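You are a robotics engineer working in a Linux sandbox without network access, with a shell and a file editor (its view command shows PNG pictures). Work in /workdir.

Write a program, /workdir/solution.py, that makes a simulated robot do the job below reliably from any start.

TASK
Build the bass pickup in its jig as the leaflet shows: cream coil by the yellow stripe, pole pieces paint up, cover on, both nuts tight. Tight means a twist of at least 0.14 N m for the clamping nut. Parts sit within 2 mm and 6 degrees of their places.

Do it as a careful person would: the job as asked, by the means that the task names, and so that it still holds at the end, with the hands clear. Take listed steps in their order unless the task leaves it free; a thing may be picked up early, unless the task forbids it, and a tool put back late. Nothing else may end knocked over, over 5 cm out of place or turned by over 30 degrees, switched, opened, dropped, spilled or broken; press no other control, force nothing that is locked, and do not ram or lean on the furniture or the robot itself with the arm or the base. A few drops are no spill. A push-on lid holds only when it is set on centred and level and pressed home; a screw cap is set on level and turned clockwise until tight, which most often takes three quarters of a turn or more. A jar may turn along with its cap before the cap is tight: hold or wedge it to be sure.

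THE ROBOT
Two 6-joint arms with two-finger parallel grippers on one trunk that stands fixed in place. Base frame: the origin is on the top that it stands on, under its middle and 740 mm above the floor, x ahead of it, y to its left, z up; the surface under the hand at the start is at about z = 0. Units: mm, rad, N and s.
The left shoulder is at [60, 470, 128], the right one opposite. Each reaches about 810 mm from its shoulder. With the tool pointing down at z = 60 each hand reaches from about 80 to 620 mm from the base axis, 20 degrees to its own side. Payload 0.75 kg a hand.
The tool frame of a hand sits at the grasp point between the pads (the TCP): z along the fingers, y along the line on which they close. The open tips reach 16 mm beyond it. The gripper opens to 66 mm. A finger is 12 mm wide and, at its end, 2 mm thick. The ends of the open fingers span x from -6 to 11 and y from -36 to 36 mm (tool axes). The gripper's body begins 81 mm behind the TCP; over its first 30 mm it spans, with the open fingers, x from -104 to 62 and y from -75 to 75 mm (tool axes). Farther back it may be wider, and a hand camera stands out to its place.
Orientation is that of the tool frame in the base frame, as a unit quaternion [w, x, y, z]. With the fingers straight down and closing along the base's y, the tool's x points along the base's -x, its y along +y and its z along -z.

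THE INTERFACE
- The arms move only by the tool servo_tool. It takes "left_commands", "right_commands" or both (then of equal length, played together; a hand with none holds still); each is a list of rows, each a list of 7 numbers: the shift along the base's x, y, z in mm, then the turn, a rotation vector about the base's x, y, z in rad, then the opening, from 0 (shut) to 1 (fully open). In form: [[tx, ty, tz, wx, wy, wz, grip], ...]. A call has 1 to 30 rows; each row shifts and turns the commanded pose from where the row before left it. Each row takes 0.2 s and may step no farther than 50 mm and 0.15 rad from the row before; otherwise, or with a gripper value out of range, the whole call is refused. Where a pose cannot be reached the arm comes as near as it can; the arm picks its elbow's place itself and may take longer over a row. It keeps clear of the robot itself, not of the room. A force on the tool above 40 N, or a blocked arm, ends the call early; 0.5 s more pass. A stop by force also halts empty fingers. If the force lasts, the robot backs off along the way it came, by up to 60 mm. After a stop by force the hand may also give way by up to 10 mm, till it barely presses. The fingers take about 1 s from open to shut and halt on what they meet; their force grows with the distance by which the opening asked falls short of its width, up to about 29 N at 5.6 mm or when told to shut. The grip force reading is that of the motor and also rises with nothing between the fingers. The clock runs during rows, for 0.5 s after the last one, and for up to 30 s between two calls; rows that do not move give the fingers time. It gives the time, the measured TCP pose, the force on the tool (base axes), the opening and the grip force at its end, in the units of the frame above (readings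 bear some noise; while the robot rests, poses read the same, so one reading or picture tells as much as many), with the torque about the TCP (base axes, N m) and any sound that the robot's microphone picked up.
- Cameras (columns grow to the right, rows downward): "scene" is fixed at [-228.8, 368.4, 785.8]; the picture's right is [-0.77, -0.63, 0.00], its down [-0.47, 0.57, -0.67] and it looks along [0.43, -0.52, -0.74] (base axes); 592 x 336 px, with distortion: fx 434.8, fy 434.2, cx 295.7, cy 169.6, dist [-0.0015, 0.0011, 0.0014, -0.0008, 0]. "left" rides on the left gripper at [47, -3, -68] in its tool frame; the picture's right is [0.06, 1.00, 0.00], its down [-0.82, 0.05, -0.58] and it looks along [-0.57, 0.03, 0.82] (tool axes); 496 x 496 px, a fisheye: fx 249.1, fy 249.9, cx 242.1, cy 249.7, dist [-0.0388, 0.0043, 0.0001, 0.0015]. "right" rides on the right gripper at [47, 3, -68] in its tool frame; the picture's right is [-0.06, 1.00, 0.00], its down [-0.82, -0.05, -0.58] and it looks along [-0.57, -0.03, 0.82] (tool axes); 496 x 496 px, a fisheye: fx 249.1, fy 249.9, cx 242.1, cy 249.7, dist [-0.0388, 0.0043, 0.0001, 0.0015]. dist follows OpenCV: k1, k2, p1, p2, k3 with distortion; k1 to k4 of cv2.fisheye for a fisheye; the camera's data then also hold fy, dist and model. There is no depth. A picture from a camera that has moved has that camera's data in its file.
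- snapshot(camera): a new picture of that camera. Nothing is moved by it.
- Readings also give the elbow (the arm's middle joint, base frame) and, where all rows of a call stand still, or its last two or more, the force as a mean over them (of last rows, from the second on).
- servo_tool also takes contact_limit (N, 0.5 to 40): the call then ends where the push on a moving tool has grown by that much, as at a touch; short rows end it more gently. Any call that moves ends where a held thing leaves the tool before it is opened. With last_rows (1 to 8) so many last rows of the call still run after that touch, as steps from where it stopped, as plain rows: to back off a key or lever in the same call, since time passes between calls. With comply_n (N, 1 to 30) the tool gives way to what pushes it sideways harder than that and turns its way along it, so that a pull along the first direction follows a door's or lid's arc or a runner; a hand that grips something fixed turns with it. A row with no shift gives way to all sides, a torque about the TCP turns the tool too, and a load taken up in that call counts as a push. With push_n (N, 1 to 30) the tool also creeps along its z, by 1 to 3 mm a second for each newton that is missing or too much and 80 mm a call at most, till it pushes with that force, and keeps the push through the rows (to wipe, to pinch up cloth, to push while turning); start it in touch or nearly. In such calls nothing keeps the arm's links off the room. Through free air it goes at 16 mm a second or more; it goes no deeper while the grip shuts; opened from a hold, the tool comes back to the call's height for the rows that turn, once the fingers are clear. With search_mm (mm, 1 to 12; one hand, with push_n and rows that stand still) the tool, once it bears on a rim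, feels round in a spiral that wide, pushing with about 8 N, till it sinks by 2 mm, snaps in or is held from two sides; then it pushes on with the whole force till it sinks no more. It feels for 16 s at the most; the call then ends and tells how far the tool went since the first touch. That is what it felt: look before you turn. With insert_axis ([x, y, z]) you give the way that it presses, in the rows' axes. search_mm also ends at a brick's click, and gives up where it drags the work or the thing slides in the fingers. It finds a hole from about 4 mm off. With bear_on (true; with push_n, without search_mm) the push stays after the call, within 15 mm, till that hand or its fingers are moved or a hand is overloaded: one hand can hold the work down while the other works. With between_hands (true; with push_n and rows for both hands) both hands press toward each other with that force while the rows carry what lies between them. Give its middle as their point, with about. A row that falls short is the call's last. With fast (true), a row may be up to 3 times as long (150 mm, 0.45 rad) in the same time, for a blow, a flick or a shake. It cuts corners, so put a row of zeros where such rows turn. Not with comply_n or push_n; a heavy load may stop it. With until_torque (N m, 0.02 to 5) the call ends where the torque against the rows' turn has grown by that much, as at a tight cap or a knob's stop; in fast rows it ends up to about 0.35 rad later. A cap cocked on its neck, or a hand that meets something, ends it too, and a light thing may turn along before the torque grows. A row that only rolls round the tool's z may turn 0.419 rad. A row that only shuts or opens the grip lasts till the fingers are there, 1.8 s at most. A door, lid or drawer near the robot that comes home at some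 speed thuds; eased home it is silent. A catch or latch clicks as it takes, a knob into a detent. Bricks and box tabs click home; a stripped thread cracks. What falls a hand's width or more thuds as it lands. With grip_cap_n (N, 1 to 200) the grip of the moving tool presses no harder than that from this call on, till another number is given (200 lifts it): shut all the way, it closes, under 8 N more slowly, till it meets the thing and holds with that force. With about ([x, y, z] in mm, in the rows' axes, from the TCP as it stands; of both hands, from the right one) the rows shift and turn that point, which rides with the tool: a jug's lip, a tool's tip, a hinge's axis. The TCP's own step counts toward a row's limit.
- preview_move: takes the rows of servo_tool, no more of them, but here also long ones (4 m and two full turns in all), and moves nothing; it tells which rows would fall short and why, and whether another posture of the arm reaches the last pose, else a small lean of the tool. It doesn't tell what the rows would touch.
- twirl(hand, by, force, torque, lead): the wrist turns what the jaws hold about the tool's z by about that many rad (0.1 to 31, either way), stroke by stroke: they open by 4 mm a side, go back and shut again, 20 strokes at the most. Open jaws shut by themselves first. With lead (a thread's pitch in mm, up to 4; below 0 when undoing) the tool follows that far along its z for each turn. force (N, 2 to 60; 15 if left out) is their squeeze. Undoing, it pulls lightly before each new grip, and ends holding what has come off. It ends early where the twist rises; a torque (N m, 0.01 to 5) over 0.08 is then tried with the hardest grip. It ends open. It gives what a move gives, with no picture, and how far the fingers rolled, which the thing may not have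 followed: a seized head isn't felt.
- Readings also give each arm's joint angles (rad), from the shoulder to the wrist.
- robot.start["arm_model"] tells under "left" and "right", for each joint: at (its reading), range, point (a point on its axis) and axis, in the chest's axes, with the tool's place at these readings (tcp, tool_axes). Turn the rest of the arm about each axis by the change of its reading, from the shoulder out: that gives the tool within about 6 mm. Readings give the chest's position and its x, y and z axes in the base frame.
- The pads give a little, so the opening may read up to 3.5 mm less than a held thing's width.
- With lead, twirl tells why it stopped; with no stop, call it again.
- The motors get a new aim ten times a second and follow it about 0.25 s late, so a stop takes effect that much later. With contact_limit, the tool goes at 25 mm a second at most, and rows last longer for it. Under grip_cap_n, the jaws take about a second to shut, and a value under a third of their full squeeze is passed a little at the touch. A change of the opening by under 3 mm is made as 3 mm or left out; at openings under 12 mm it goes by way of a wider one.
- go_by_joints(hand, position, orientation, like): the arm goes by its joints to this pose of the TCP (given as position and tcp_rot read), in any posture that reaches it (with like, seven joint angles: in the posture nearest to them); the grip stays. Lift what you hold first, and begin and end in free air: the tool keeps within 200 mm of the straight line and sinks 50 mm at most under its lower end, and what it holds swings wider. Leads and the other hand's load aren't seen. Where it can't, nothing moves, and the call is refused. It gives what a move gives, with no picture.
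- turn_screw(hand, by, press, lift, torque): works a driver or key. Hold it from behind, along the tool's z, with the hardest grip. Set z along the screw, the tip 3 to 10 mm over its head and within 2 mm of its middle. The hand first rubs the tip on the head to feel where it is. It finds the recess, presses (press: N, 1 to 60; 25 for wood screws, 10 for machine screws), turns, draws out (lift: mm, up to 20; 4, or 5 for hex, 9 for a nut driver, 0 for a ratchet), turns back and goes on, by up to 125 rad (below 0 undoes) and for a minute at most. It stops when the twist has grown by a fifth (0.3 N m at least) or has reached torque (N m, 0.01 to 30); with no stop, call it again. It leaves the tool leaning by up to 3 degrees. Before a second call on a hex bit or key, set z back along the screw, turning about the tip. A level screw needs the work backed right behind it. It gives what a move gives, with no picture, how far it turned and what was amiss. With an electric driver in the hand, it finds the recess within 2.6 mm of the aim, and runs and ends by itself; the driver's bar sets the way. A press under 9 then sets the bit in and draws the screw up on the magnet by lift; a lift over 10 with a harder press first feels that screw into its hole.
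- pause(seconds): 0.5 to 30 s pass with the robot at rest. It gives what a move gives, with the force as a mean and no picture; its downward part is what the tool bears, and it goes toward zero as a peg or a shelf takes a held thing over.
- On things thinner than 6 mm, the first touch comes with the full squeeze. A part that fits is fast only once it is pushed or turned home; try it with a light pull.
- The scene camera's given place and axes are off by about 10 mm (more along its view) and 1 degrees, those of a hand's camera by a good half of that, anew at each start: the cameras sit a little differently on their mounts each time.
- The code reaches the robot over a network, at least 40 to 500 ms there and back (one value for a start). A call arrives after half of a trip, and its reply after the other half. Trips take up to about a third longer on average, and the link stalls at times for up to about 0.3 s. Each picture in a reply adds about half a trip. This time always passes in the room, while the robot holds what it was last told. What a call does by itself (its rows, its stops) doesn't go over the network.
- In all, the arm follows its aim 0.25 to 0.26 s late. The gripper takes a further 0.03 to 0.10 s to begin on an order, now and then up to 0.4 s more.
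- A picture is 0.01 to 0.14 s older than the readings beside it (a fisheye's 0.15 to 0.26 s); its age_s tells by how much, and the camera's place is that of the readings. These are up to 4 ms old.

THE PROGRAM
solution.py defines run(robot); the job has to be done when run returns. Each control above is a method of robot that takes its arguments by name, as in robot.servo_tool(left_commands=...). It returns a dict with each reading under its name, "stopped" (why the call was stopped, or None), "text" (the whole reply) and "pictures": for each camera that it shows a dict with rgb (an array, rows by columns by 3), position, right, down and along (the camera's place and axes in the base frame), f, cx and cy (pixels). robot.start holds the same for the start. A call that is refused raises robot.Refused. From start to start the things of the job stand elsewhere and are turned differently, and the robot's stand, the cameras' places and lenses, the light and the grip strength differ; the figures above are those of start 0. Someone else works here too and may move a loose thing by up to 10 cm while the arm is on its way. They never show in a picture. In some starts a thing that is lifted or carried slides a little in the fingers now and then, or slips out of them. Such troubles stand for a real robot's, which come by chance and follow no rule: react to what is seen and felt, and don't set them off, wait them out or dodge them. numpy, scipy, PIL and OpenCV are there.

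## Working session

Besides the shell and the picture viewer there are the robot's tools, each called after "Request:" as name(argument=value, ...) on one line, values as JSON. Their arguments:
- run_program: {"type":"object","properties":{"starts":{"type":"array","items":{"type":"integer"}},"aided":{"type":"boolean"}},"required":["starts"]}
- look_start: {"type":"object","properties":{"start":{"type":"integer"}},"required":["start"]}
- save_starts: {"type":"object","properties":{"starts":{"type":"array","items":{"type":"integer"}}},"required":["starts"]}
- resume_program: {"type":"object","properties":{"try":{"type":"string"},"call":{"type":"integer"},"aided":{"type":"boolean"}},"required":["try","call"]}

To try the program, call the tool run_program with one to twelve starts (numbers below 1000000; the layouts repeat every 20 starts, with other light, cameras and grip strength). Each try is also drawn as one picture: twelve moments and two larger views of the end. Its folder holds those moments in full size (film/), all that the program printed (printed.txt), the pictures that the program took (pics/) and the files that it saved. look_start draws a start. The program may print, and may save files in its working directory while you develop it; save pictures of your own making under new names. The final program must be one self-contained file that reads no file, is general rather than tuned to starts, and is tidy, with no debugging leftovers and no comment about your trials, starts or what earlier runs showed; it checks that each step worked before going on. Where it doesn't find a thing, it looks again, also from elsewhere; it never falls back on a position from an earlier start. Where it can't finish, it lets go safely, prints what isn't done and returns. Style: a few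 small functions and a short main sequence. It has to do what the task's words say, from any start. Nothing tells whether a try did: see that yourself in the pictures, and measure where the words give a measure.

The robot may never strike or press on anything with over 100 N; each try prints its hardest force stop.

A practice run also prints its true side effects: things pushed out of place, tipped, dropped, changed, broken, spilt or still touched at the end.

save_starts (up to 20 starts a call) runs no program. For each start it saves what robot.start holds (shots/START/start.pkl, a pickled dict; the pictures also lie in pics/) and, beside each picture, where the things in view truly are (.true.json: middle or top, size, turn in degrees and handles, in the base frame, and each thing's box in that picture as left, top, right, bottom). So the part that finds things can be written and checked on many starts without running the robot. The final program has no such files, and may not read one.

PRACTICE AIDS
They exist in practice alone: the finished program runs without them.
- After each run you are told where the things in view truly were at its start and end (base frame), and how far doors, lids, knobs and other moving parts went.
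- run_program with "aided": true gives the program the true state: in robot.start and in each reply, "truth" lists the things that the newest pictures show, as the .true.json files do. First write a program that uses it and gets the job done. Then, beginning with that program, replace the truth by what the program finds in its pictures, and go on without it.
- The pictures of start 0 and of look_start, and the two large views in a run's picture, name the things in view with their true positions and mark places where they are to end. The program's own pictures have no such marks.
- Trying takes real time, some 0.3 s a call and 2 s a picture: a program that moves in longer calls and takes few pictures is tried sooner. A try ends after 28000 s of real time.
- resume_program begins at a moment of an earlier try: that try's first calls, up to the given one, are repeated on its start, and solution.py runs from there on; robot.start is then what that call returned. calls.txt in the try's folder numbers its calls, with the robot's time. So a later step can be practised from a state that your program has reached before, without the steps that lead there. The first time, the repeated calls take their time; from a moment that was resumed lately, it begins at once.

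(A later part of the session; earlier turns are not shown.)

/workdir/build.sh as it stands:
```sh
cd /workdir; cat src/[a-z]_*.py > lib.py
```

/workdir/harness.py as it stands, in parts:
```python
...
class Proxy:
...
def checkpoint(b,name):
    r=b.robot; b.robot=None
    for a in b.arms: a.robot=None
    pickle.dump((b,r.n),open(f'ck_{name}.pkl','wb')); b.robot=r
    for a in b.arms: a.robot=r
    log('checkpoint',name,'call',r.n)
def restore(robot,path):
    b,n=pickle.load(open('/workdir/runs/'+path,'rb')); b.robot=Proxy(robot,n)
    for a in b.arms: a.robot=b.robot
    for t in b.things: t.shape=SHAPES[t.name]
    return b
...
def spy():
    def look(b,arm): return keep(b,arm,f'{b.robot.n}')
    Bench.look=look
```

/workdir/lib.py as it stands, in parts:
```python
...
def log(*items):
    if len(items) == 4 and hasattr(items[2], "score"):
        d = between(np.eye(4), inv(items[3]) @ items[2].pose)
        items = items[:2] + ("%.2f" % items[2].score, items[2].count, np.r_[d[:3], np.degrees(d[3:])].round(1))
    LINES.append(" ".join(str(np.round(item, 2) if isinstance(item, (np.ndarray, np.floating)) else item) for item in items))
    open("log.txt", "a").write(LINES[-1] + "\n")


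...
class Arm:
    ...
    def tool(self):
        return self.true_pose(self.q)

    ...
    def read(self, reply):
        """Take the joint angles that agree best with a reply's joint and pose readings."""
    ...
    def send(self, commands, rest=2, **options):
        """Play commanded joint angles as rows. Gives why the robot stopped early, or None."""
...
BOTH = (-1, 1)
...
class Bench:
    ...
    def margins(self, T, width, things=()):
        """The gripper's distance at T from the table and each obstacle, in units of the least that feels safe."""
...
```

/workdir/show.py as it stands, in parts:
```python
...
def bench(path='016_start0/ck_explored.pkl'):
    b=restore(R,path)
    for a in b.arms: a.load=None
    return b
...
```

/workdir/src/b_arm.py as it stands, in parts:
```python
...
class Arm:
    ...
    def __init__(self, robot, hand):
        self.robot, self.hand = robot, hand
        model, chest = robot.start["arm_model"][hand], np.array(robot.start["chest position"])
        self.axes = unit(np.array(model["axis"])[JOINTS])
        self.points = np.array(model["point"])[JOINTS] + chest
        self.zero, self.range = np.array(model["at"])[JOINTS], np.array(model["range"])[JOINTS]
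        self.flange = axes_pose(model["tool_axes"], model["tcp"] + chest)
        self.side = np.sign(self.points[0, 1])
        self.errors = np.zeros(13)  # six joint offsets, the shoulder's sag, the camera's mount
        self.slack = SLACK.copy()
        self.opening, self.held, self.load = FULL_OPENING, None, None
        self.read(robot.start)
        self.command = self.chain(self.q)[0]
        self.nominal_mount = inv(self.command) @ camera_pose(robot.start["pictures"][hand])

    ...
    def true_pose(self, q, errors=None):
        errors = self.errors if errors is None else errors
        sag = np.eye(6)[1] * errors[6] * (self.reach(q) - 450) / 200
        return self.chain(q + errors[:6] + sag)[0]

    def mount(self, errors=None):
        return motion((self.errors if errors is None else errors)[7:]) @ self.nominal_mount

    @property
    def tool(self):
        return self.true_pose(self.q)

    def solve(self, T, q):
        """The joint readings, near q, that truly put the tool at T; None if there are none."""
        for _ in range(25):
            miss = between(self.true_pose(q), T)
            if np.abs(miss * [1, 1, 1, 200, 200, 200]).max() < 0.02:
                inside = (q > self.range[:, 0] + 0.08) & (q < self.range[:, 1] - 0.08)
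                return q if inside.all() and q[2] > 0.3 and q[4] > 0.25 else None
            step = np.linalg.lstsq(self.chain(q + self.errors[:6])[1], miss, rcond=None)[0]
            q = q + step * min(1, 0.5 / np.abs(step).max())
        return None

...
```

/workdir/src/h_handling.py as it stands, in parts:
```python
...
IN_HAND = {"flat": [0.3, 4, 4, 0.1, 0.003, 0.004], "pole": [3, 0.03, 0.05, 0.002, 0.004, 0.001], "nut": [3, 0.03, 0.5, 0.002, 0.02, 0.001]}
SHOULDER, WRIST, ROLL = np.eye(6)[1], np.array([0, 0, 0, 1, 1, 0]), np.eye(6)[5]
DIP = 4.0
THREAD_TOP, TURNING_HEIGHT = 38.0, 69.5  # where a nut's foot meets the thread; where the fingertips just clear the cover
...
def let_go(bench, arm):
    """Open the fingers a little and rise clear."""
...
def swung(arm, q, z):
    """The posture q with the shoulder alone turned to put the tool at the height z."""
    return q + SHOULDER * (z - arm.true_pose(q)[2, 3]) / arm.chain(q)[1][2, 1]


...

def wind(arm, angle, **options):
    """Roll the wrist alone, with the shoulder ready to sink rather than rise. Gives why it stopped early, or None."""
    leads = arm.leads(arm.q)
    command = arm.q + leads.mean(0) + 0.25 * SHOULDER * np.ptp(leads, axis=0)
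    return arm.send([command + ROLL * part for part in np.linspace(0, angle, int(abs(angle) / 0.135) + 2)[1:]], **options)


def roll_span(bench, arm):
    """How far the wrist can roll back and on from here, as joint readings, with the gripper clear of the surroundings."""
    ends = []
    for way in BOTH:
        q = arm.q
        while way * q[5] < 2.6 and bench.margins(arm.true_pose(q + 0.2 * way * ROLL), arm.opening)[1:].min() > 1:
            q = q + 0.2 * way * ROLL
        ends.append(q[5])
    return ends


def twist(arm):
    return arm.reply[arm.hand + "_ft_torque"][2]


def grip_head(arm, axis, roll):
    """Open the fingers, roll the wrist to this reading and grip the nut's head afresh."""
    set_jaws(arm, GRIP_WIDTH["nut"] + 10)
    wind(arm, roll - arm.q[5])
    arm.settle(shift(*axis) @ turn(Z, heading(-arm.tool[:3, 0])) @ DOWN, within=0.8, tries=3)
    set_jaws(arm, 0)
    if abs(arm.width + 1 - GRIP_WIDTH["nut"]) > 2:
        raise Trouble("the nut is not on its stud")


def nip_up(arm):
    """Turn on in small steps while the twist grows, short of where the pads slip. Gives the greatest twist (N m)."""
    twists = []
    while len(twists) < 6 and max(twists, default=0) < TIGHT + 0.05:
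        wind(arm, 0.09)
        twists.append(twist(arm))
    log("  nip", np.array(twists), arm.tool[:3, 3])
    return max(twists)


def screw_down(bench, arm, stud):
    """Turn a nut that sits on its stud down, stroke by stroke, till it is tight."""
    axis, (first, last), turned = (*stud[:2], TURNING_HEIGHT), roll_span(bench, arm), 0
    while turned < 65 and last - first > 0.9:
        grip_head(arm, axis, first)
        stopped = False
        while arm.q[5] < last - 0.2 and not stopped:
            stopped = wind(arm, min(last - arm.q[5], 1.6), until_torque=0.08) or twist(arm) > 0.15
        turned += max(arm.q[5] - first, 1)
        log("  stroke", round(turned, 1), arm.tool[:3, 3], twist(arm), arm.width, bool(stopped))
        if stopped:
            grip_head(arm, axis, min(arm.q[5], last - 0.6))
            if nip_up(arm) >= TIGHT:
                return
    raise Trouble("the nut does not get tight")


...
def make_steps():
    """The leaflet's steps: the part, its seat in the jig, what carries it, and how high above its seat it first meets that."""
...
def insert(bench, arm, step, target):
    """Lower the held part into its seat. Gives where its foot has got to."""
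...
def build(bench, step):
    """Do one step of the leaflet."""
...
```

Request:
resume_program(try="033_start2", call=435, aided=true)

```text
start 2: the program crashed; ended at 1773 s after 472 calls; force stops 0; side effects: pu nut is still touched; picture: runs/039_start2/film.png
truly, at the start (base frame, mm): pickup baseplate middle [133.0, 235.0, 18.0], turned -90.0 degrees; pickup coil middle [199.0, 164.0, 6.0], turned 75.0 degrees; pole piece middle [52.0, -145.0, 10.0], turned 166.0 degrees; pole piece middle [64.0, -103.0, 10.0], turned -132.0 degrees; pole piece middle [190.0, -291.0, 10.0], turned 159.0 degrees; pickup coil middle [371.0, 310.0, 6.0], turned -79.0 degrees; pole piece middle [101.0, -330.0, 10.0], turned -108.0 degrees; pole piece middle [277.0, -50.0, 10.0], turned 15.0 degrees; pickup cover middle [293.0, 170.0, 10.0], turned -63.0 degrees; clamping nut middle [337.0, -83.0, 11.0], turned 99.0 degrees; clamping nut middle [363.0, -287.0, 11.0], turned -49.0 degrees; leaflet middle [487.0, 4.0, 133.0], turned -87.0 degrees
truly, at the end (base frame, mm): pickup baseplate middle [163.0, -1.0, 32.0], turned -90.0 degrees; pole piece middle [146.0, 28.0, 40.0], turned -105.0 degrees; pole piece middle [179.0, 28.0, 40.0], turned 75.0 degrees; pole piece middle [179.0, -29.0, 40.0], turned 45.0 degrees; pole piece middle [179.0, -10.0, 40.0], turned -105.0 degrees; pickup cover middle [163.0, 1.0, 40.0], turned -90.0 degrees; clamping nut middle [163.0, 63.0, 53.0], turned -53.0 degrees; clamping nut middle [163.0, -63.0, 48.0], turned -53.0 degrees; leaflet middle [487.0, 4.0, 133.0], turned -87.0 degrees
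  [call 584] servo_tool stopped: stopped in row 3 (right hand): the torque grew by the amount asked; the commanded pose is now the measured one
  [call 607] servo_tool stopped: stopped in row 2 (right hand): the torque grew by the amount asked; the commanded pose is now the measured one
  [call 629] servo_tool stopped: stopped in row 3 (right hand): the torque grew by the amount asked; the commanded pose is now the measured one
Traceback (most recent call last):
  File "solution.py", line 8, in run
    build(b,make_steps()[k]); checkpoint(b,f's{k}'); log([(t['centre'],t['yaw'],t['tilt']) for t in b.robot.truth if 'nut' in t['name']])
    ~~~~~^^^^^^^^^^^^^^^^^^^
  File "/workdir/lib.py", line 1357, in build
    screw_down(bench, arm, foot)
    ~~~~~~~~~~^^^^^^^^^^^^^^^^^^
  File "/workdir/lib.py", line 1241, in screw_down
    raise Trouble("the nut does not get tight")
lib.Trouble: the nut does not get tight
```

```bash
cd /workdir && cat runs/039_start2/log.txt | cut -c1-200
```

```text
[0] [1] [2] [3] FETCH nut right 20.5 [ 360.46 -286.39   11.01] [-0.64  0.77 -0.  ] to [ 290. -320.    0.] lean 45
[4] track nut 0.90 60 [ 0.1  0.7  2.  -1.1  0.1  0. ]
[5] track nut 0.80 48 [ 0.8  0.2 -0.6 -0.   0.2 -0. ]
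[6] load nut 0.86 24 [ 0.4 -0.   0.1  0.  -0.2  0. ]
  lower -0.4 [ 0.69 -0.34  0.37]
  lower -1.5 [ 0.61 -0.28  0.28]
FETCH nut right 0.1 [ 290.73 -320.27   15.  ] [0. 0. 1.] to [157.17 -63.21  38.  ] lean 0
[7] track nut 0.93 51 [-1.6  0.1  0.1 -0.  -0.   0. ]
[8] track nut 0.93 53 [-0.3  0.2 -0.1  0.   0.   0. ]
[9] load nut 0.87 26 [-0.  -0.  -0.1  0.   0.3 -0. ]
jig  0.81 138 [ 0.1 -0.4 -0.6  0.   0.  -0. ]
[10] load nut 0.80 24 [-0.1 -0.  -0.1  0.   0.4 -0. ]
jig  0.82 129 [ 0.2 -0.2 -0.7  0.   0.  -0. ]
  lined up 7 [0.01 0.27] 2.76
  dip [-0.08 -0.19 -5.47] [-1.4 -6.4  1.1]
  lower -2.5 [0.09 0.09 1.48]
  stroke 5.4 [157.47 -63.27  68.48] 0.09 21.4 False
  stroke 10.8 [157.49 -63.5   68.4 ] 0.01 21.4 False
  stroke 16.2 [157.55 -63.57  68.85] 0.02 21.4 False
  stroke 21.6 [157.65 -63.78  68.43] -0.01 21.4 False
  stroke 27.0 [157.82 -63.69  69.47] 0.0 21.4 False
  stroke 32.4 [157.67 -63.39  68.78] 0.02 21.4 False
  stroke 37.3 [158.11 -63.97  68.48] 0.12 21.4 True
  nip [0.05 0.06 0.08 0.09 0.09 0.07] [157.61 -63.14  68.89]
  stroke 38.3 [157.47 -63.27  69.47] 0.15 22.6 True
  nip [0.17 0.2  0.18 0.14 0.11 0.1 ] [156.08 -63.89  68.01]
  stroke 39.3 [156.99 -64.09  70.11] 0.05 21.4 True
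  nip [0.14 0.14 0.24 0.21 0.33] [157.42 -63.1   68.86]
[11] seated nut 0.89 50 [-0.1 -0.3  2.1  0.  -0.  -0. ]
   off 2.16 jig 0.8 134 0.7
checkpoint s12 call 644
[([337.0, -83.0, 11.0], 99.0, 90), ([163.0, -63.0, 48.0], -61.0, 0)]
[12] [13] [14] FETCH nut right 43.8 [331.68 -82.02  10.88] [ 0.17 -0.99 -0.  ] to [242.5   12.99  11.  ] lean 0
[15] track nut 0.82 62 [-0.  -0.1  0.6 -1.7 -0.  -0. ]
[16] track nut 0.78 57 [-0.2  0.9  0.3  1.9  0.1 -0. ]
[17] load nut 0.68 28 [-0.4  0.   0.2 -0.   0.2  0. ]
  lower -0.6 [-0.77 -0.13  0.39]
  lower -1.5 [-0.74 -0.05  0.4 ]
[18] [19] [20] [21] FETCH nut right 22.2 [249.08   0.21  11.02] [ 0.51 -0.86 -0.  ] to [250.   0.   0.] lean 45
[22] track nut 0.68 47 [-0.   1.8 -0.1  1.6  0.1 -0. ]
[23] track nut 0.68 41 [-0.1 -0.2  0.6 -0.1  0.1  0. ]
[24] load nut 0.90 27 [-0.1 -0.   0.1  0.  -0.2  0. ]
  lower -0.6 [ 0.16 -0.    0.06]
  lower -1.5 [ 0.4   0.4  -0.09]
FETCH nut left 0.9 [250.48   0.46  15.  ] [0. 0. 1.] to [156.7   62.79  38.  ] lean 0
[25] track nut 0.91 50 [-1.6 -0.2  0.3  0.   0.   0. ]
[26] track nut 0.91 53 [ 0.1  0.4  0.7  0.   0.  -0. ]
[27] load nut 0.75 21 [ 0.2  0.   0.1 -0.   0.4 -0. ]
jig  0.79 139 [ 0.3 -0.3  0.1 -0.  -0.   0. ]
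[28] load nut 0.76 22 [ 0.1  0.   0.2 -0.   0.5 -0. ]
jig  0.82 133 [ 0.4 -0.1 -0.3  0.  -0.  -0. ]
  lined up 6 [-0.15  0.13] 3.71
  dip [-0.56  0.34 -4.14] [-0.6  2.   3.4]
  lower -2.5 [ 0.56 -0.4   0.23]
  stroke 5.4 [157.5   62.54  69.27] 0.01 22.4 False
  stroke 10.8 [157.58  63.01  69.44] 0.01 22.7 False
  stroke 16.2 [157.69  63.07  69.15] 0.0 22.9 False
  stroke 21.6 [157.74  63.19  70.42] -0.04 22.8 False
  stroke 27.0 [157.61  62.63  69.61] 0.0 21.4 False
  stroke 32.4 [157.05  62.45  69.49] 0.02 21.4 False
  stroke 37.8 [157.88  63.17  70.96] -0.02 21.2 False
  stroke 43.2 [157.73  63.73  68.85] -0.05 21.4 False
  stroke 48.6 [157.39  63.14  69.06] -0.02 21.4 False
  stroke 54.0 [157.6   63.14  69.52] 0.02 21.4 False
  stroke 59.4 [157.66  63.54  68.82] 0.02 21.4 False
  stroke 64.7 [157.98  63.08  70.11] -0.04 21.4 False
  stroke 70.1 [158.04  63.88  69.6 ] 0.01 21.2 False
```

```bash
cd /workdir && python - <<'EOF'
s=open('src/h_handling.py').read()
a=s.index('def wind('); b=s.index('def roll_span')
s=s[:a]+'''def wind(arm, angle, height=None, **options):
    """Roll the wrist alone, with the shoulder bearing down toward a height if one is given. Gives why it stopped early, or None."""
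    leads = arm.leads(arm.q)
    command = arm.q + leads.mean(0) if height is None else swung(arm, arm.q, height) + np.where(SHOULDER, leads[1], leads.mean(0))
    return arm.send([command + ROLL * part for part in np.linspace(0, angle, int(abs(angle) / 0.135) + 2)[1:]], **options)


'''+s[b:]
s=s.replace("        wind(arm, 0.09)\n","        wind(arm, 0.09, TURNING_HEIGHT)\n")
s=s.replace('''        grip_head(arm, axis, first)
        stopped = False''','''        pressing = 3.5 * (turned < 14)
        grip_head(arm, axis + pressing * Z, first)
        stopped = False''')
s=s.replace("min(last - arm.q[5], 1.6), until_torque","min(last - arm.q[5], 1.6), TURNING_HEIGHT, until_torque")
s=s.replace("axis, (first, last), turned = (*stud[:2], TURNING_HEIGHT),","axis, (first, last), turned = np.r_[stud[:2], TURNING_HEIGHT],")
s=s.replace('''arm.width, bool(stopped))''','''arm.width, bool(stopped), arm.reply[arm.hand + "_ft_force"])''')
open('src/h_handling.py','w').write(s)
EOF
sh build.sh; cat > solution.py <<'EOF'
import sys; sys.path.insert(0,'/workdir')
from harness import *
spy()
def run(robot):
    b=restore(robot,'039_start2/ck_s12.pkl'); g=lib.grip_head
    def gh(arm,axis,roll):
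        if gh.n==0: b.axis=axis; checkpoint(b,'on')
        gh.n+=1; g(arm,axis,roll); b.look(arm); log([(t['centre'],t['yaw'],t['tilt']) for t in b.robot.truth if 'nut' in t['name'] and t['centre'][1]>0],arm.tool[:3,3],arm.tool[:2,2])
    gh.n=0; lib.grip_head=gh
    for k in (13,):
        build(b,make_steps()[k]); checkpoint(b,f's{k}'); log([(t['centre'],t['yaw'],t['tilt']) for t in b.robot.truth if 'nut' in t['name']])
EOF
```

```text
(no output)
```

Request:
resume_program(try="039_start2", call=644, aided=true)

```text
start 2: the program crashed; ended at 1823 s after 299 calls; force stops 0; side effects: pu nut is still touched; picture: runs/040_start2/film.png
truly, at the start (base frame, mm): pickup baseplate middle [133.0, 235.0, 18.0], turned -90.0 degrees; pickup coil middle [199.0, 164.0, 6.0], turned 75.0 degrees; pole piece middle [52.0, -145.0, 10.0], turned 166.0 degrees; pole piece middle [64.0, -103.0, 10.0], turned -132.0 degrees; pole piece middle [190.0, -291.0, 10.0], turned 159.0 degrees; pickup coil middle [371.0, 310.0, 6.0], turned -79.0 degrees; pole piece middle [101.0, -330.0, 10.0], turned -108.0 degrees; pole piece middle [277.0, -50.0, 10.0], turned 15.0 degrees; pickup cover middle [293.0, 170.0, 10.0], turned -63.0 degrees; clamping nut middle [337.0, -83.0, 11.0], turned 99.0 degrees; clamping nut middle [363.0, -287.0, 11.0], turned -49.0 degrees; leaflet middle [487.0, 4.0, 133.0], turned -87.0 degrees
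truly, at the end (base frame, mm): pickup baseplate middle [163.0, -1.0, 32.0], turned -90.0 degrees; pickup coil middle [146.0, -1.0, 36.0], turned 90.0 degrees; pole piece middle [146.0, 28.0, 40.0], turned -105.0 degrees; pole piece middle [146.0, -29.0, 40.0], turned -165.0 degrees; pole piece middle [146.0, 9.0, 40.0], turned 15.0 degrees; pole piece middle [146.0, -10.0, 40.0], turned -135.0 degrees; pickup coil middle [179.0, -1.0, 36.0], turned 90.0 degrees; pole piece middle [179.0, 9.0, 40.0], turned 75.0 degrees; pole piece middle [179.0, 28.0, 40.0], turned 75.0 degrees; pole piece middle [179.0, -29.0, 40.0], turned 45.0 degrees; pole piece middle [179.0, -10.0, 40.0], turned -105.0 degrees; pickup cover middle [163.0, 1.0, 40.0], turned -90.0 degrees; clamping nut middle [164.0, 63.0, 53.0], turned 81.0 degrees; clamping nut middle [163.0, -63.0, 48.0], turned -53.0 degrees; leaflet middle [487.0, 4.0, 133.0], turned -87.0 degrees
  [call 773] servo_tool stopped: stopped in row 2 (left hand): the torque grew by the amount asked; the commanded pose is now the measured one
Traceback (most recent call last):
  File "solution.py", line 11, in run
    build(b,make_steps()[k]); checkpoint(b,f's{k}'); log([(t['centre'],t['yaw'],t['tilt']) for t in b.robot.truth if 'nut' in t['name']])
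    ~~~~~^^^^^^^^^^^^^^^^^^^
  File "/workdir/lib.py", line 1358, in build
    screw_down(bench, arm, foot)
    ~~~~~~~~~~^^^^^^^^^^^^^^^^^^
  File "/workdir/lib.py", line 1242, in screw_down
    raise Trouble("the nut does not get tight")
lib.Trouble: the nut does not get tight
```

```bash
cd /workdir && tail -n +18 runs/040_start2/log.txt | cut -c1-200
```

```text
jig  0.80 126 [ 0.7 -0.1 -0.2  0.  -0.  -0. ]
  lined up 5 [0.28 0.04] 4.01
  dip [-0.1   0.33 -2.9 ] [-2.5  4.4  1. ]
  lower -1.4 [-0.27 -0.13  0.02]
  lower -2.5 [-0.29 -0.08  0.09]
checkpoint on call 764
[17] [([163.0, 63.0, 53.0], -146.0, 0)] [157.47  62.34  72.77] [ 0. -0.]
  stroke 1 [158.21  61.06  73.15] 0.03 21.7 True [0.3, 5.6, -3.3]
[18] [([162.0, 63.0, 54.0], -137.0, 2)] [157.48  61.54  69.85] [ 0. -0.]
  nip [-0.01 -0.01 -0.02 -0.03 -0.05 -0.06] [158.09  61.7   68.95]
[19] [([163.0, 63.0, 53.0], -104.0, 0)] [157.39  62.19  73.81] [ 0. -0.]
  stroke 6.4 [157.07  61.12  73.01] -0.04 21.4 False [-1.8, 9.8, 5.7]
[20] [([163.0, 63.0, 53.0], -136.0, 1)] [156.87  63.55  73.05] [0. 0.]
  stroke 11.8 [157.24  61.98  72.8 ] 0.0 21.4 False [-2.2, 9.8, 8.5]
[21] [([163.0, 63.0, 53.0], 178.0, 0)] [156.91  63.54  73.42] [ 0. -0.]
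  stroke 17.2 [157.56  62.57  73.13] -0.01 21.4 False [-1.7, 8.3, 9.6]
[22] [([163.0, 63.0, 53.0], 132.0, 0)] [157.38  62.98  69.89] [-0. -0.]
  stroke 22.6 [157.34  61.97  69.64] -0.11 21.4 False [0.2, -1.3, 9.9]
[23] [([163.0, 63.0, 53.0], 89.0, 0)] [156.95  62.73  69.72] [ 0. -0.]
  stroke 28.0 [156.56  61.8   69.43] -0.01 21.4 False [-0.8, 5.7, 4.1]
[24] [([163.0, 63.0, 53.0], 43.0, 0)] [156.71  62.84  69.64] [-0. -0.]
  stroke 33.4 [157.07  62.37  69.92] -0.01 21.4 False [-1.5, 4.4, 4.2]
[25] [([163.0, 63.0, 53.0], -1.0, 0)] [157.61  62.47  71.39] [ 0. -0.]
  stroke 38.8 [156.6   61.6   71.46] -0.02 21.4 False [-2.2, 8.6, 5.7]
[26] [([163.0, 63.0, 53.0], -48.0, 2)] [157.92  63.23  69.73] [0. 0.]
  stroke 44.2 [157.59  61.64  69.1 ] -0.09 21.4 False [-0.7, 2.3, 8.2]
[27] [([163.0, 63.0, 53.0], -93.0, 1)] [157.77  63.12  69.67] [-0. -0.]
  stroke 49.6 [157.51  62.12  69.56] -0.09 21.4 False [-2.1, 9.1, 3.7]
[28] [([163.0, 63.0, 53.0], -137.0, 0)] [156.89  63.7   69.87] [ 0. -0.]
  stroke 55.0 [157.2   62.74  69.7 ] 0.02 21.4 False [-1.8, 6.8, 5.3]
[29] [([163.0, 63.0, 53.0], 177.0, 1)] [157.47  63.01  69.2 ] [-0. -0.]
  stroke 60.3 [157.48  62.1   68.92] -0.05 21.4 False [-2.7, 9.8, 2.1]
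[30] [([163.0, 64.0, 53.0], 131.0, 3)] [157.5   64.23  68.52] [0. 0.]
  stroke 65.7 [158.19  62.84  68.64] -0.09 21.4 False [-1.5, 1.9, 7.1]
```

```bash
cd /workdir && python - <<'EOF'
s=open('src/h_handling.py').read()
a=s.index('def wind('); b=s.index('def twist(')
s=s[:a]+'''def wind(arm, angle, height=None, **options):
    """Roll the wrist alone, clockwise, the shoulder bearing down toward a height if one is given. Gives why it stopped, or None."""
    leads = arm.leads(arm.q)
    command = arm.q + leads.mean(0) if height is None else swung(arm, arm.q, height) + np.where(SHOULDER, leads[1], leads.mean(0))
    return arm.send([command + arm.clockwise * part for part in np.linspace(0, angle, int(abs(angle) / 0.135) + 2)[1:]], **options)


def roll_span(bench, arm):
    """The least and the greatest roll that the wrist reaches from here with the gripper clear of the surroundings."""
    ends = []
    for way in BOTH:
        q, step = arm.q, 0.2 * way * arm.clockwise
        while way * (q @ arm.clockwise) < 2.6 and bench.margins(arm.true_pose(q + step), arm.opening)[1:].min() > 1:
            q = q + step
        ends.append(q @ arm.clockwise)
    return ends


'''+s[b:]
s=s.replace("arm.q[5]","arm.roll").replace("SHOULDER, WRIST, ROLL = np.eye(6)[1], np.array([0, 0, 0, 1, 1, 0]), np.eye(6)[5]","SHOULDER, WRIST = np.eye(6)[1], np.array([0, 0, 0, 1, 1, 0])")
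s=s.replace("pressing = 3.5 *","pressing = 2 *").replace("roll the wrist to this reading and","roll the wrist to this angle and")
open('src/h_handling.py','w').write(s)
s=open('src/b_arm.py').read()
s=s.replace('''        self.errors = np.zeros(13)''','''        self.clockwise = np.eye(6)[5] * np.sign(self.axes[5] @ self.flange[:3, 2])
        self.errors = np.zeros(13)''')
s=s.replace('''    def solve(self''','''    @property
    def roll(self):
        return self.q @ self.clockwise

    def solve(self''')
open('src/b_arm.py','w').write(s)
s=open('harness.py').read()
s=s.replace("    for t in b.things: t.shape","    for a in b.arms: a.clockwise=np.eye(6)[5]*np.sign(a.axes[5]@a.flange[:3,2])\n    for t in b.things: t.shape")
open('harness.py','w').write(s)
EOF
sh build.sh; cat > solution.py <<'EOF'
import sys; sys.path.insert(0,'/workdir')
from harness import *
spy()
def run(robot):
    b=restore(robot,'040_start2/ck_on.pkl'); g=lib.grip_head; arm=b.arms[0]
    def gh(arm,axis,roll):
        g(arm,axis,roll); b.look(arm); log([(t['centre'],t['yaw'],t['tilt']) for t in b.robot.truth if 'nut' in t['name'] and t['centre'][1]>0],arm.tool[:3,3],arm.tool[:2,2])
    lib.grip_head=gh
    screw_down(b,arm,b.axis); let_go(b,arm); b.look(arm)
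EOF
```

```text
(no output)
```

Request:
resume_program(try="040_start2", call=764, aided=true)

```text
start 2: the program ran to its end; ended at 1704 s after 158 calls; force stops 0; side effects: none; picture: runs/041_start2/film.png
truly, at the start (base frame, mm): pickup baseplate middle [133.0, 235.0, 18.0], turned -90.0 degrees; pickup coil middle [199.0, 164.0, 6.0], turned 75.0 degrees; pole piece middle [52.0, -145.0, 10.0], turned 166.0 degrees; pole piece middle [64.0, -103.0, 10.0], turned -132.0 degrees; pole piece middle [190.0, -291.0, 10.0], turned 159.0 degrees; pickup coil middle [371.0, 310.0, 6.0], turned -79.0 degrees; pole piece middle [101.0, -330.0, 10.0], turned -108.0 degrees; pole piece middle [277.0, -50.0, 10.0], turned 15.0 degrees; pickup cover middle [293.0, 170.0, 10.0], turned -63.0 degrees; clamping nut middle [337.0, -83.0, 11.0], turned 99.0 degrees; clamping nut middle [363.0, -287.0, 11.0], turned -49.0 degrees; leaflet middle [487.0, 4.0, 133.0], turned -87.0 degrees
truly, at the end (base frame, mm): pickup baseplate middle [163.0, -1.0, 32.0], turned -90.0 degrees; pickup coil middle [146.0, -1.0, 36.0], turned 90.0 degrees; pole piece middle [146.0, 28.0, 40.0], turned -105.0 degrees; pole piece middle [147.0, -29.0, 40.0], turned -165.0 degrees; pole piece middle [146.0, 9.0, 40.0], turned 15.0 degrees; pole piece middle [146.0, -10.0, 40.0], turned -135.0 degrees; pickup coil middle [179.0, -1.0, 36.0], turned 90.0 degrees; pole piece middle [179.0, 9.0, 40.0], turned 75.0 degrees; pole piece middle [179.0, 28.0, 40.0], turned 75.0 degrees; pole piece middle [180.0, -29.0, 40.0], turned 45.0 degrees; pole piece middle [180.0, -10.0, 40.0], turned -105.0 degrees; pickup cover middle [163.0, 1.0, 40.0], turned -90.0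 degrees; clamping nut middle [163.0, 63.0, 48.0], turned -172.0 degrees; clamping nut middle [163.0, -63.0, 48.0], turned -53.0 degrees; leaflet middle [487.0, 4.0, 133.0], turned -87.0 degrees
  [call 852] servo_tool stopped: stopped in row 14 (left hand): the torque grew by the amount asked; the commanded pose is now the measured one
  [call 879] servo_tool stopped: stopped in row 9 (left hand): the torque grew by the amount asked; the commanded pose is now the measured one
  [call 905] servo_tool stopped: stopped in row 3 (left hand): the torque grew by the amount asked; the commanded pose is now the measured one
```

```bash
cd /workdir && cat runs/041_start2/log.txt | cut -c1-200
```

```text
[0] [([163.0, 63.0, 53.0], -146.0, 0)] [157.42  63.13  71.43] [-0.  0.]
  stroke 5.4 [156.98  62.82  70.25] -0.05 21.4 False [-1.2, 3.1, 6.4]
[1] [([163.0, 63.0, 52.0], -100.0, 0)] [157.21  63.28  71.6 ] [0. 0.]
  stroke 10.8 [156.74  63.14  70.95] 0.08 21.4 False [-4.1, 10.9, 3.5]
[2] [([163.0, 63.0, 51.0], -52.0, 0)] [157.42  63.08  71.26] [0. 0.]
  stroke 16.2 [157.12  62.77  70.42] 0.08 21.4 False [-2.8, 10.9, 3.1]
[3] [([163.0, 63.0, 51.0], -10.0, 0)] [157.36  62.92  69.97] [-0. -0.]
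  stroke 21.6 [157.1   62.91  69.  ] 0.13 21.2 False [-1.7, 8.1, 0.7]
[4] [([163.0, 63.0, 50.0], 35.0, 0)] [157.21  62.94  69.35] [ 0. -0.]
  stroke 27.0 [157.02  62.7   68.6 ] 0.09 21.4 False [-0.3, 2.7, 4.0]
[5] [([163.0, 63.0, 49.0], 82.0, 0)] [157.52  63.36  69.49] [ 0. -0.]
  stroke 32.3 [156.72  63.09  68.55] -0.01 21.4 False [-2.1, 5.4, 4.9]
[6] [([163.0, 63.0, 49.0], 125.0, 0)] [157.22  62.61  69.48] [ 0. -0.]
  stroke 33.9 [157.3   62.4   69.19] 0.05 21.2 True [-1.1, 6.1, -0.8]
[7] [([163.0, 63.0, 48.0], 34.0, 0)] [157.57  62.44  69.5 ] [ 0. -0.]
  nip [0.06 0.09 0.08 0.07 0.08 0.13] [157.51  62.24  69.29]
[8] [([163.0, 63.0, 48.0], 7.0, 0)] [157.    62.4   69.16] [-0. -0.]
  stroke 36.5 [157.04  62.72  68.71] -0.02 22.7 True [2.2, -1.7, 1.7]
[9] [([163.0, 63.0, 48.0], -142.0, 0)] [156.87  63.27  68.74] [-0.  0.]
  nip [0.12 0.15 0.18 0.19 0.19 0.21] [157.34  63.23  68.48]
[10] [([163.0, 63.0, 48.0], -168.0, 0)] [157.4   63.37  69.12] [0. 0.]
  stroke 37.5 [157.5   63.47  68.94] 0.11 22.7 True [0.4, -0.4, -0.1]
[11] [([163.0, 63.0, 48.0], -164.0, 0)] [157.36  63.15  69.34] [0.01 0.  ]
  nip [0.05 0.02 0.15 0.19 0.23 0.25] [157.06  61.97  69.2 ]
[12] 
```

```bash
cd /workdir; wc -l src/*.py harness.py; cat build.sh; cat src/a_geometry.py src/a_log.py src/b_arm.py
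```

```text
   70 src/a_geometry.py
   11 src/a_log.py
  179 src/b_arm.py
  170 src/c_shapes.py
  108 src/d_vision.py
  236 src/e_finding.py
  164 src/f_bench.py
   92 src/g_plans.py
  337 src/h_handling.py
   44 harness.py
 1411 total
cd /workdir; cat src/[a-z]_*.py > lib.py
import collections
import functools
import itertools

import cv2
import numpy as np
from scipy.optimize import least_squares
from scipy.spatial.transform import Rotation

# ------------------------------------------------------------------ geometry

X, Y, Z = np.eye(3)


def unit(v):
    v = np.asarray(v, float)
    return v / (np.linalg.norm(v, axis=-1, keepdims=True) + 1e-12)


def pose(rotation=np.eye(3), place=(0, 0, 0)):
    T = np.eye(4)
    T[:3, :3], T[:3, 3] = rotation, place
    return T


def shift(x=0.0, y=0.0, z=0.0):
    return pose(place=(x, y, z))


def turn(axis, degrees):
    return pose(cv2.Rodrigues(axis * np.radians(degrees))[0])


def inv(T):
    return pose(T[:3, :3].T, -T[:3, :3].T @ T[:3, 3])


def apply(T, points):
    return np.asarray(points, float) @ T[:3, :3].T + T[:3, 3]


def motion(step):
    """The pose for a shift (mm) and a rotation vector (rad)."""
    return pose(cv2.Rodrigues(np.array(step[3:], float))[0], step[:3])


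def between(A, B):
    """The shift and rotation vector, in the outer frame, that take pose A to pose B."""
    return np.r_[B[:3, 3] - A[:3, 3], Rotation.from_matrix(B[:3, :3] @ A[:3, :3].T).as_rotvec()]


def displaced(T, step):
    """T after a shift and a turn, both in the outer frame."""
    return pose(motion(step)[:3, :3] @ T[:3, :3], T[:3, 3] + step[:3])


def axes_pose(axes, place):
    return pose(Rotation.from_matrix(np.transpose(axes)).as_matrix(), place)


def heading(v):
    return np.degrees(np.arctan2(v[1], v[0]))


DOWN = pose(np.diag([-1.0, 1.0, -1.0]))


def levelled(T, z):
    """T laid flat at the height z."""
    return shift(*T[:2, 3], z) @ turn(Z, heading(T[:3, 0]))


def log(*items):
    if len(items) == 4 and hasattr(items[2], "score"):
        d = between(np.eye(4), inv(items[3]) @ items[2].pose)
        items = items[:2] + ("%.2f" % items[2].score, items[2].count, np.r_[d[:3], np.degrees(d[3:])].round(1))
    LINES.append(" ".join(str(np.round(item, 2) if isinstance(item, (np.ndarray, np.floating)) else item) for item in items))
    open("log.txt", "a").write(LINES[-1] + "\n")


LINES = []


# ---------------------------------------------------------------------- arms


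JOINTS = [0, 1, 3, 4, 5, 6]
FULL_OPENING = 66.0
ROW_GRID = np.repeat([0.1, np.radians(0.01)], 3)  # the robot rounds a row's numbers to these
# How far (degrees) a joint's command has to lead it to move it backward or forward.
SLACK = np.radians([[-0.12, -0.17, -0.70, -0.10, -0.25, -0.10], [0.12, 0.60, -0.10, 0.10, 0.20, 0.10]])
SHOULDER_SLACK_PER_MM = np.radians([-0.005, -0.0015])


class Trouble(Exception):
    """A step did not work out."""


class Arm:
    """One arm: its kinematics, their calibration, and moves that allow for the joints' friction."""

    def __init__(self, robot, hand):
        self.robot, self.hand = robot, hand
        model, chest = robot.start["arm_model"][hand], np.array(robot.start["chest position"])
        self.axes = unit(np.array(model["axis"])[JOINTS])
        self.points = np.array(model["point"])[JOINTS] + chest
        self.zero, self.range = np.array(model["at"])[JOINTS], np.array(model["range"])[JOINTS]
        self.flange = axes_pose(model["tool_axes"], model["tcp"] + chest)
        self.side = np.sign(self.points[0, 1])
        self.clockwise = np.eye(6)[5] * np.sign(self.axes[5] @ self.flange[:3, 2])
        self.errors = np.zeros(13)  # six joint offsets, the shoulder's sag, the camera's mount
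        self.slack = SLACK.copy()
        self.opening, self.held, self.load = FULL_OPENING, None, None
        self.read(robot.start)
        self.command = self.chain(self.q)[0]
        self.nominal_mount = inv(self.command) @ camera_pose(robot.start["pictures"][hand])

    def chain(self, q):
        """The tool pose, its Jacobian and the joints' places at these joint angles."""
        T, axes, points = np.eye(4), [], []
        for axis, point, angle in zip(self.axes, self.points, q - self.zero):
            axes.append(T[:3, :3] @ axis)
            points.append(apply(T, point))
            rotation = cv2.Rodrigues(axis * angle)[0]
            T = T @ pose(rotation, point - rotation @ point)
        T = T @ self.flange
        return T, np.vstack([np.cross(axes, T[:3, 3] - points).T, np.transpose(axes)]), np.array(points)

    def reach(self, q):
        return np.linalg.norm(self.chain(q)[2][4, :2] - self.points[0, :2])

    def true_pose(self, q, errors=None):
        errors = self.errors if errors is None else errors
        sag = np.eye(6)[1] * errors[6] * (self.reach(q) - 450) / 200
        return self.chain(q + errors[:6] + sag)[0]

    def mount(self, errors=None):
        return motion((self.errors if errors is None else errors)[7:]) @ self.nominal_mount

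    @property
    def tool(self):
        return self.true_pose(self.q)

    @property
    def roll(self):
        return self.q @ self.clockwise

    def solve(self, T, q):
        """The joint readings, near q, that truly put the tool at T; None if there are none."""
        for _ in range(25):
            miss = between(self.true_pose(q), T)
            if np.abs(miss * [1, 1, 1, 200, 200, 200]).max() < 0.02:
                inside = (q > self.range[:, 0] + 0.08) & (q < self.range[:, 1] - 0.08)
                return q if inside.all() and q[2] > 0.3 and q[4] > 0.25 else None
            step = np.linalg.lstsq(self.chain(q + self.errors[:6])[1], miss, rcond=None)[0]
            q = q + step * min(1, 0.5 / np.abs(step).max())
        return None

    def posture(self, T):
        """The joint readings of the usual elbow-up posture for T, or None."""
        wrist = apply(T, [0, 0, -200]) - self.points[0]
        bearing = np.arctan2(wrist[1], wrist[0])
        now = self.chain(self.zero)[2][4] - self.points[0]
        q = np.array([self.zero[0] + self.axes[0, 2] * (bearing - np.arctan2(now[1], now[0])), 0.4, 1.3, 0, 1.4, 0])
        roll = between(self.chain(q)[0], T)[3:] @ self.chain(q)[1][3:, 5]
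        for q[5] in (roll, roll - np.sign(roll) * 2 * np.pi):
            found = self.solve(T, q.copy())
            if found is not None:
                return found
        return None

    def read(self, reply):
        """Take the joint angles that agree best with a reply's joint and pose readings."""
        hand = self.hand
        seen = pose(Rotation.from_quat(np.roll(reply[hand + "_tcp_rot"], -1)).as_matrix(), reply[hand + "_position"])
        q = np.array(reply[hand + "_joint angles"])[JOINTS]
        T, J, _ = self.chain(q)
        weight = 1 / np.array([0.1] * 3 + [0.001] * 3)
        self.q = q + np.linalg.lstsq(np.vstack([J * weight[:, None], np.eye(6) / 0.0007]),
                                     np.r_[between(T, seen) * weight, np.zeros(6)], rcond=None)[0]
        self.width, self.reply = reply[hand + "_gripper_width"], reply

    def gap(self):
        """How far each joint's command leads it."""
        T, J, _ = self.chain(self.q)
        gap = np.linalg.solve(J, between(T, self.command))
        return gap + np.linalg.solve(J, between(self.chain(self.q + gap)[0], self.command))

    def leads(self, q):
        leads = self.slack.copy()
        leads[:, 1] += SHOULDER_SLACK_PER_MM * self.reach(q)
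        return leads

    def anchor(self, T=None):
        """Set the robot's commanded pose to a known one."""
        T = self.chain(self.q + self.leads(self.q).mean(0))[0] if T is None else T
        T = pose(T[:3, :3], T[:3, 3].round(1))
        quaternion = np.roll(Rotation.from_matrix(T[:3, :3]).as_quat(), 1)
        self.read(self.robot.go_by_joints(hand=self.hand, position=T[:3, 3].tolist(), orientation=quaternion.tolist()))
        self.command = T

    def send(self, commands, rest=2, **options):
        """Play commanded joint angles as rows. Gives why the robot stopped early, or None."""
        rows, grip = [], self.opening / FULL_OPENING
        for q in commands:
            T = self.chain(q)[0]
            step = between(self.command, T)
            count = int(np.ceil(max(np.linalg.norm(step[:3]) / 45, np.linalg.norm(step[3:]) / 0.14, 1e-6)))
            for left in range(count, 0, -1):
                step = np.round(between(self.command, T) / left / ROW_GRID) * ROW_GRID
                rows.append([*step.tolist(), grip])
                self.command = displaced(self.command, step)
        rows += [[0.0] * 6 + [grip]] * rest
        for first in range(0, len(rows), 30):
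            self.read(self.robot.servo_tool(**{self.hand + "_commands": rows[first:first + 30]}, **options))
            short = [key for key in self.reply if "out of reach" in key]
            if self.reply["stopped"] or short:
                why = self.reply["stopped"] or short[0]
                self.anchor()
                return why
        return None

    def follow(self, path, rest=2, **options):
        """Move through joint angles, each joint led by as much as its friction takes."""
        q, gap, commands = self.q, self.gap(), []
        for goal in path:
            back, forward = self.leads(goal)
            lead = back + (forward - back) * np.clip(0.5 + (goal - q) / np.radians(0.3), 0, 1)
            if np.abs(lead - gap).max() > np.radians(0.3):
                commands.append(q + 0.85 * lead + 0.15 * gap)
            commands.append(goal + lead)
            q, gap = goal, lead
        return self.send(commands, rest, **options)

    def settle(self, T, within=0.3, tries=6):
        """Bring the tool to T through free air, learning the leads as it goes. Gives the miss (mm)."""
        for _ in range(tries):
            goal = self.solve(T, self.q)
            if goal is None:
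                raise Trouble("a pose is out of reach")
            miss = between(self.tool, T)
            if np.linalg.norm(miss[:3]) < within and np.linalg.norm(miss[3:]) < within * 0.02:
                break
            share = np.clip(0.5 + (goal - self.q) / np.radians(0.3), 0, 1)
            if self.follow([goal], rest=3):
                raise Trouble("the arm met something")
            self.slack += 0.3 * np.array([1 - share, share]) * np.clip(goal - self.q, -0.01, 0.01)
        return np.linalg.norm(between(self.tool, T)[:3])

    def line(self, start, end):
        """Joint angles along the tool's straight line from one posture to another, or None."""
        a, b = self.true_pose(start)[:3, 3], self.true_pose(end)[:3, 3]
        count = int(max(np.linalg.norm(b - a) / 30, np.abs(end - start).max() / 0.13)) + 1
        path = []
        for share in np.linspace(0, 1, count + 1)[1:]:
            q = start + share * (end - start)
            path.append(self.solve(pose(self.true_pose(q)[:3, :3], a + share * (b - a)), q))
            if path[-1] is None:
                return None
        return path
```

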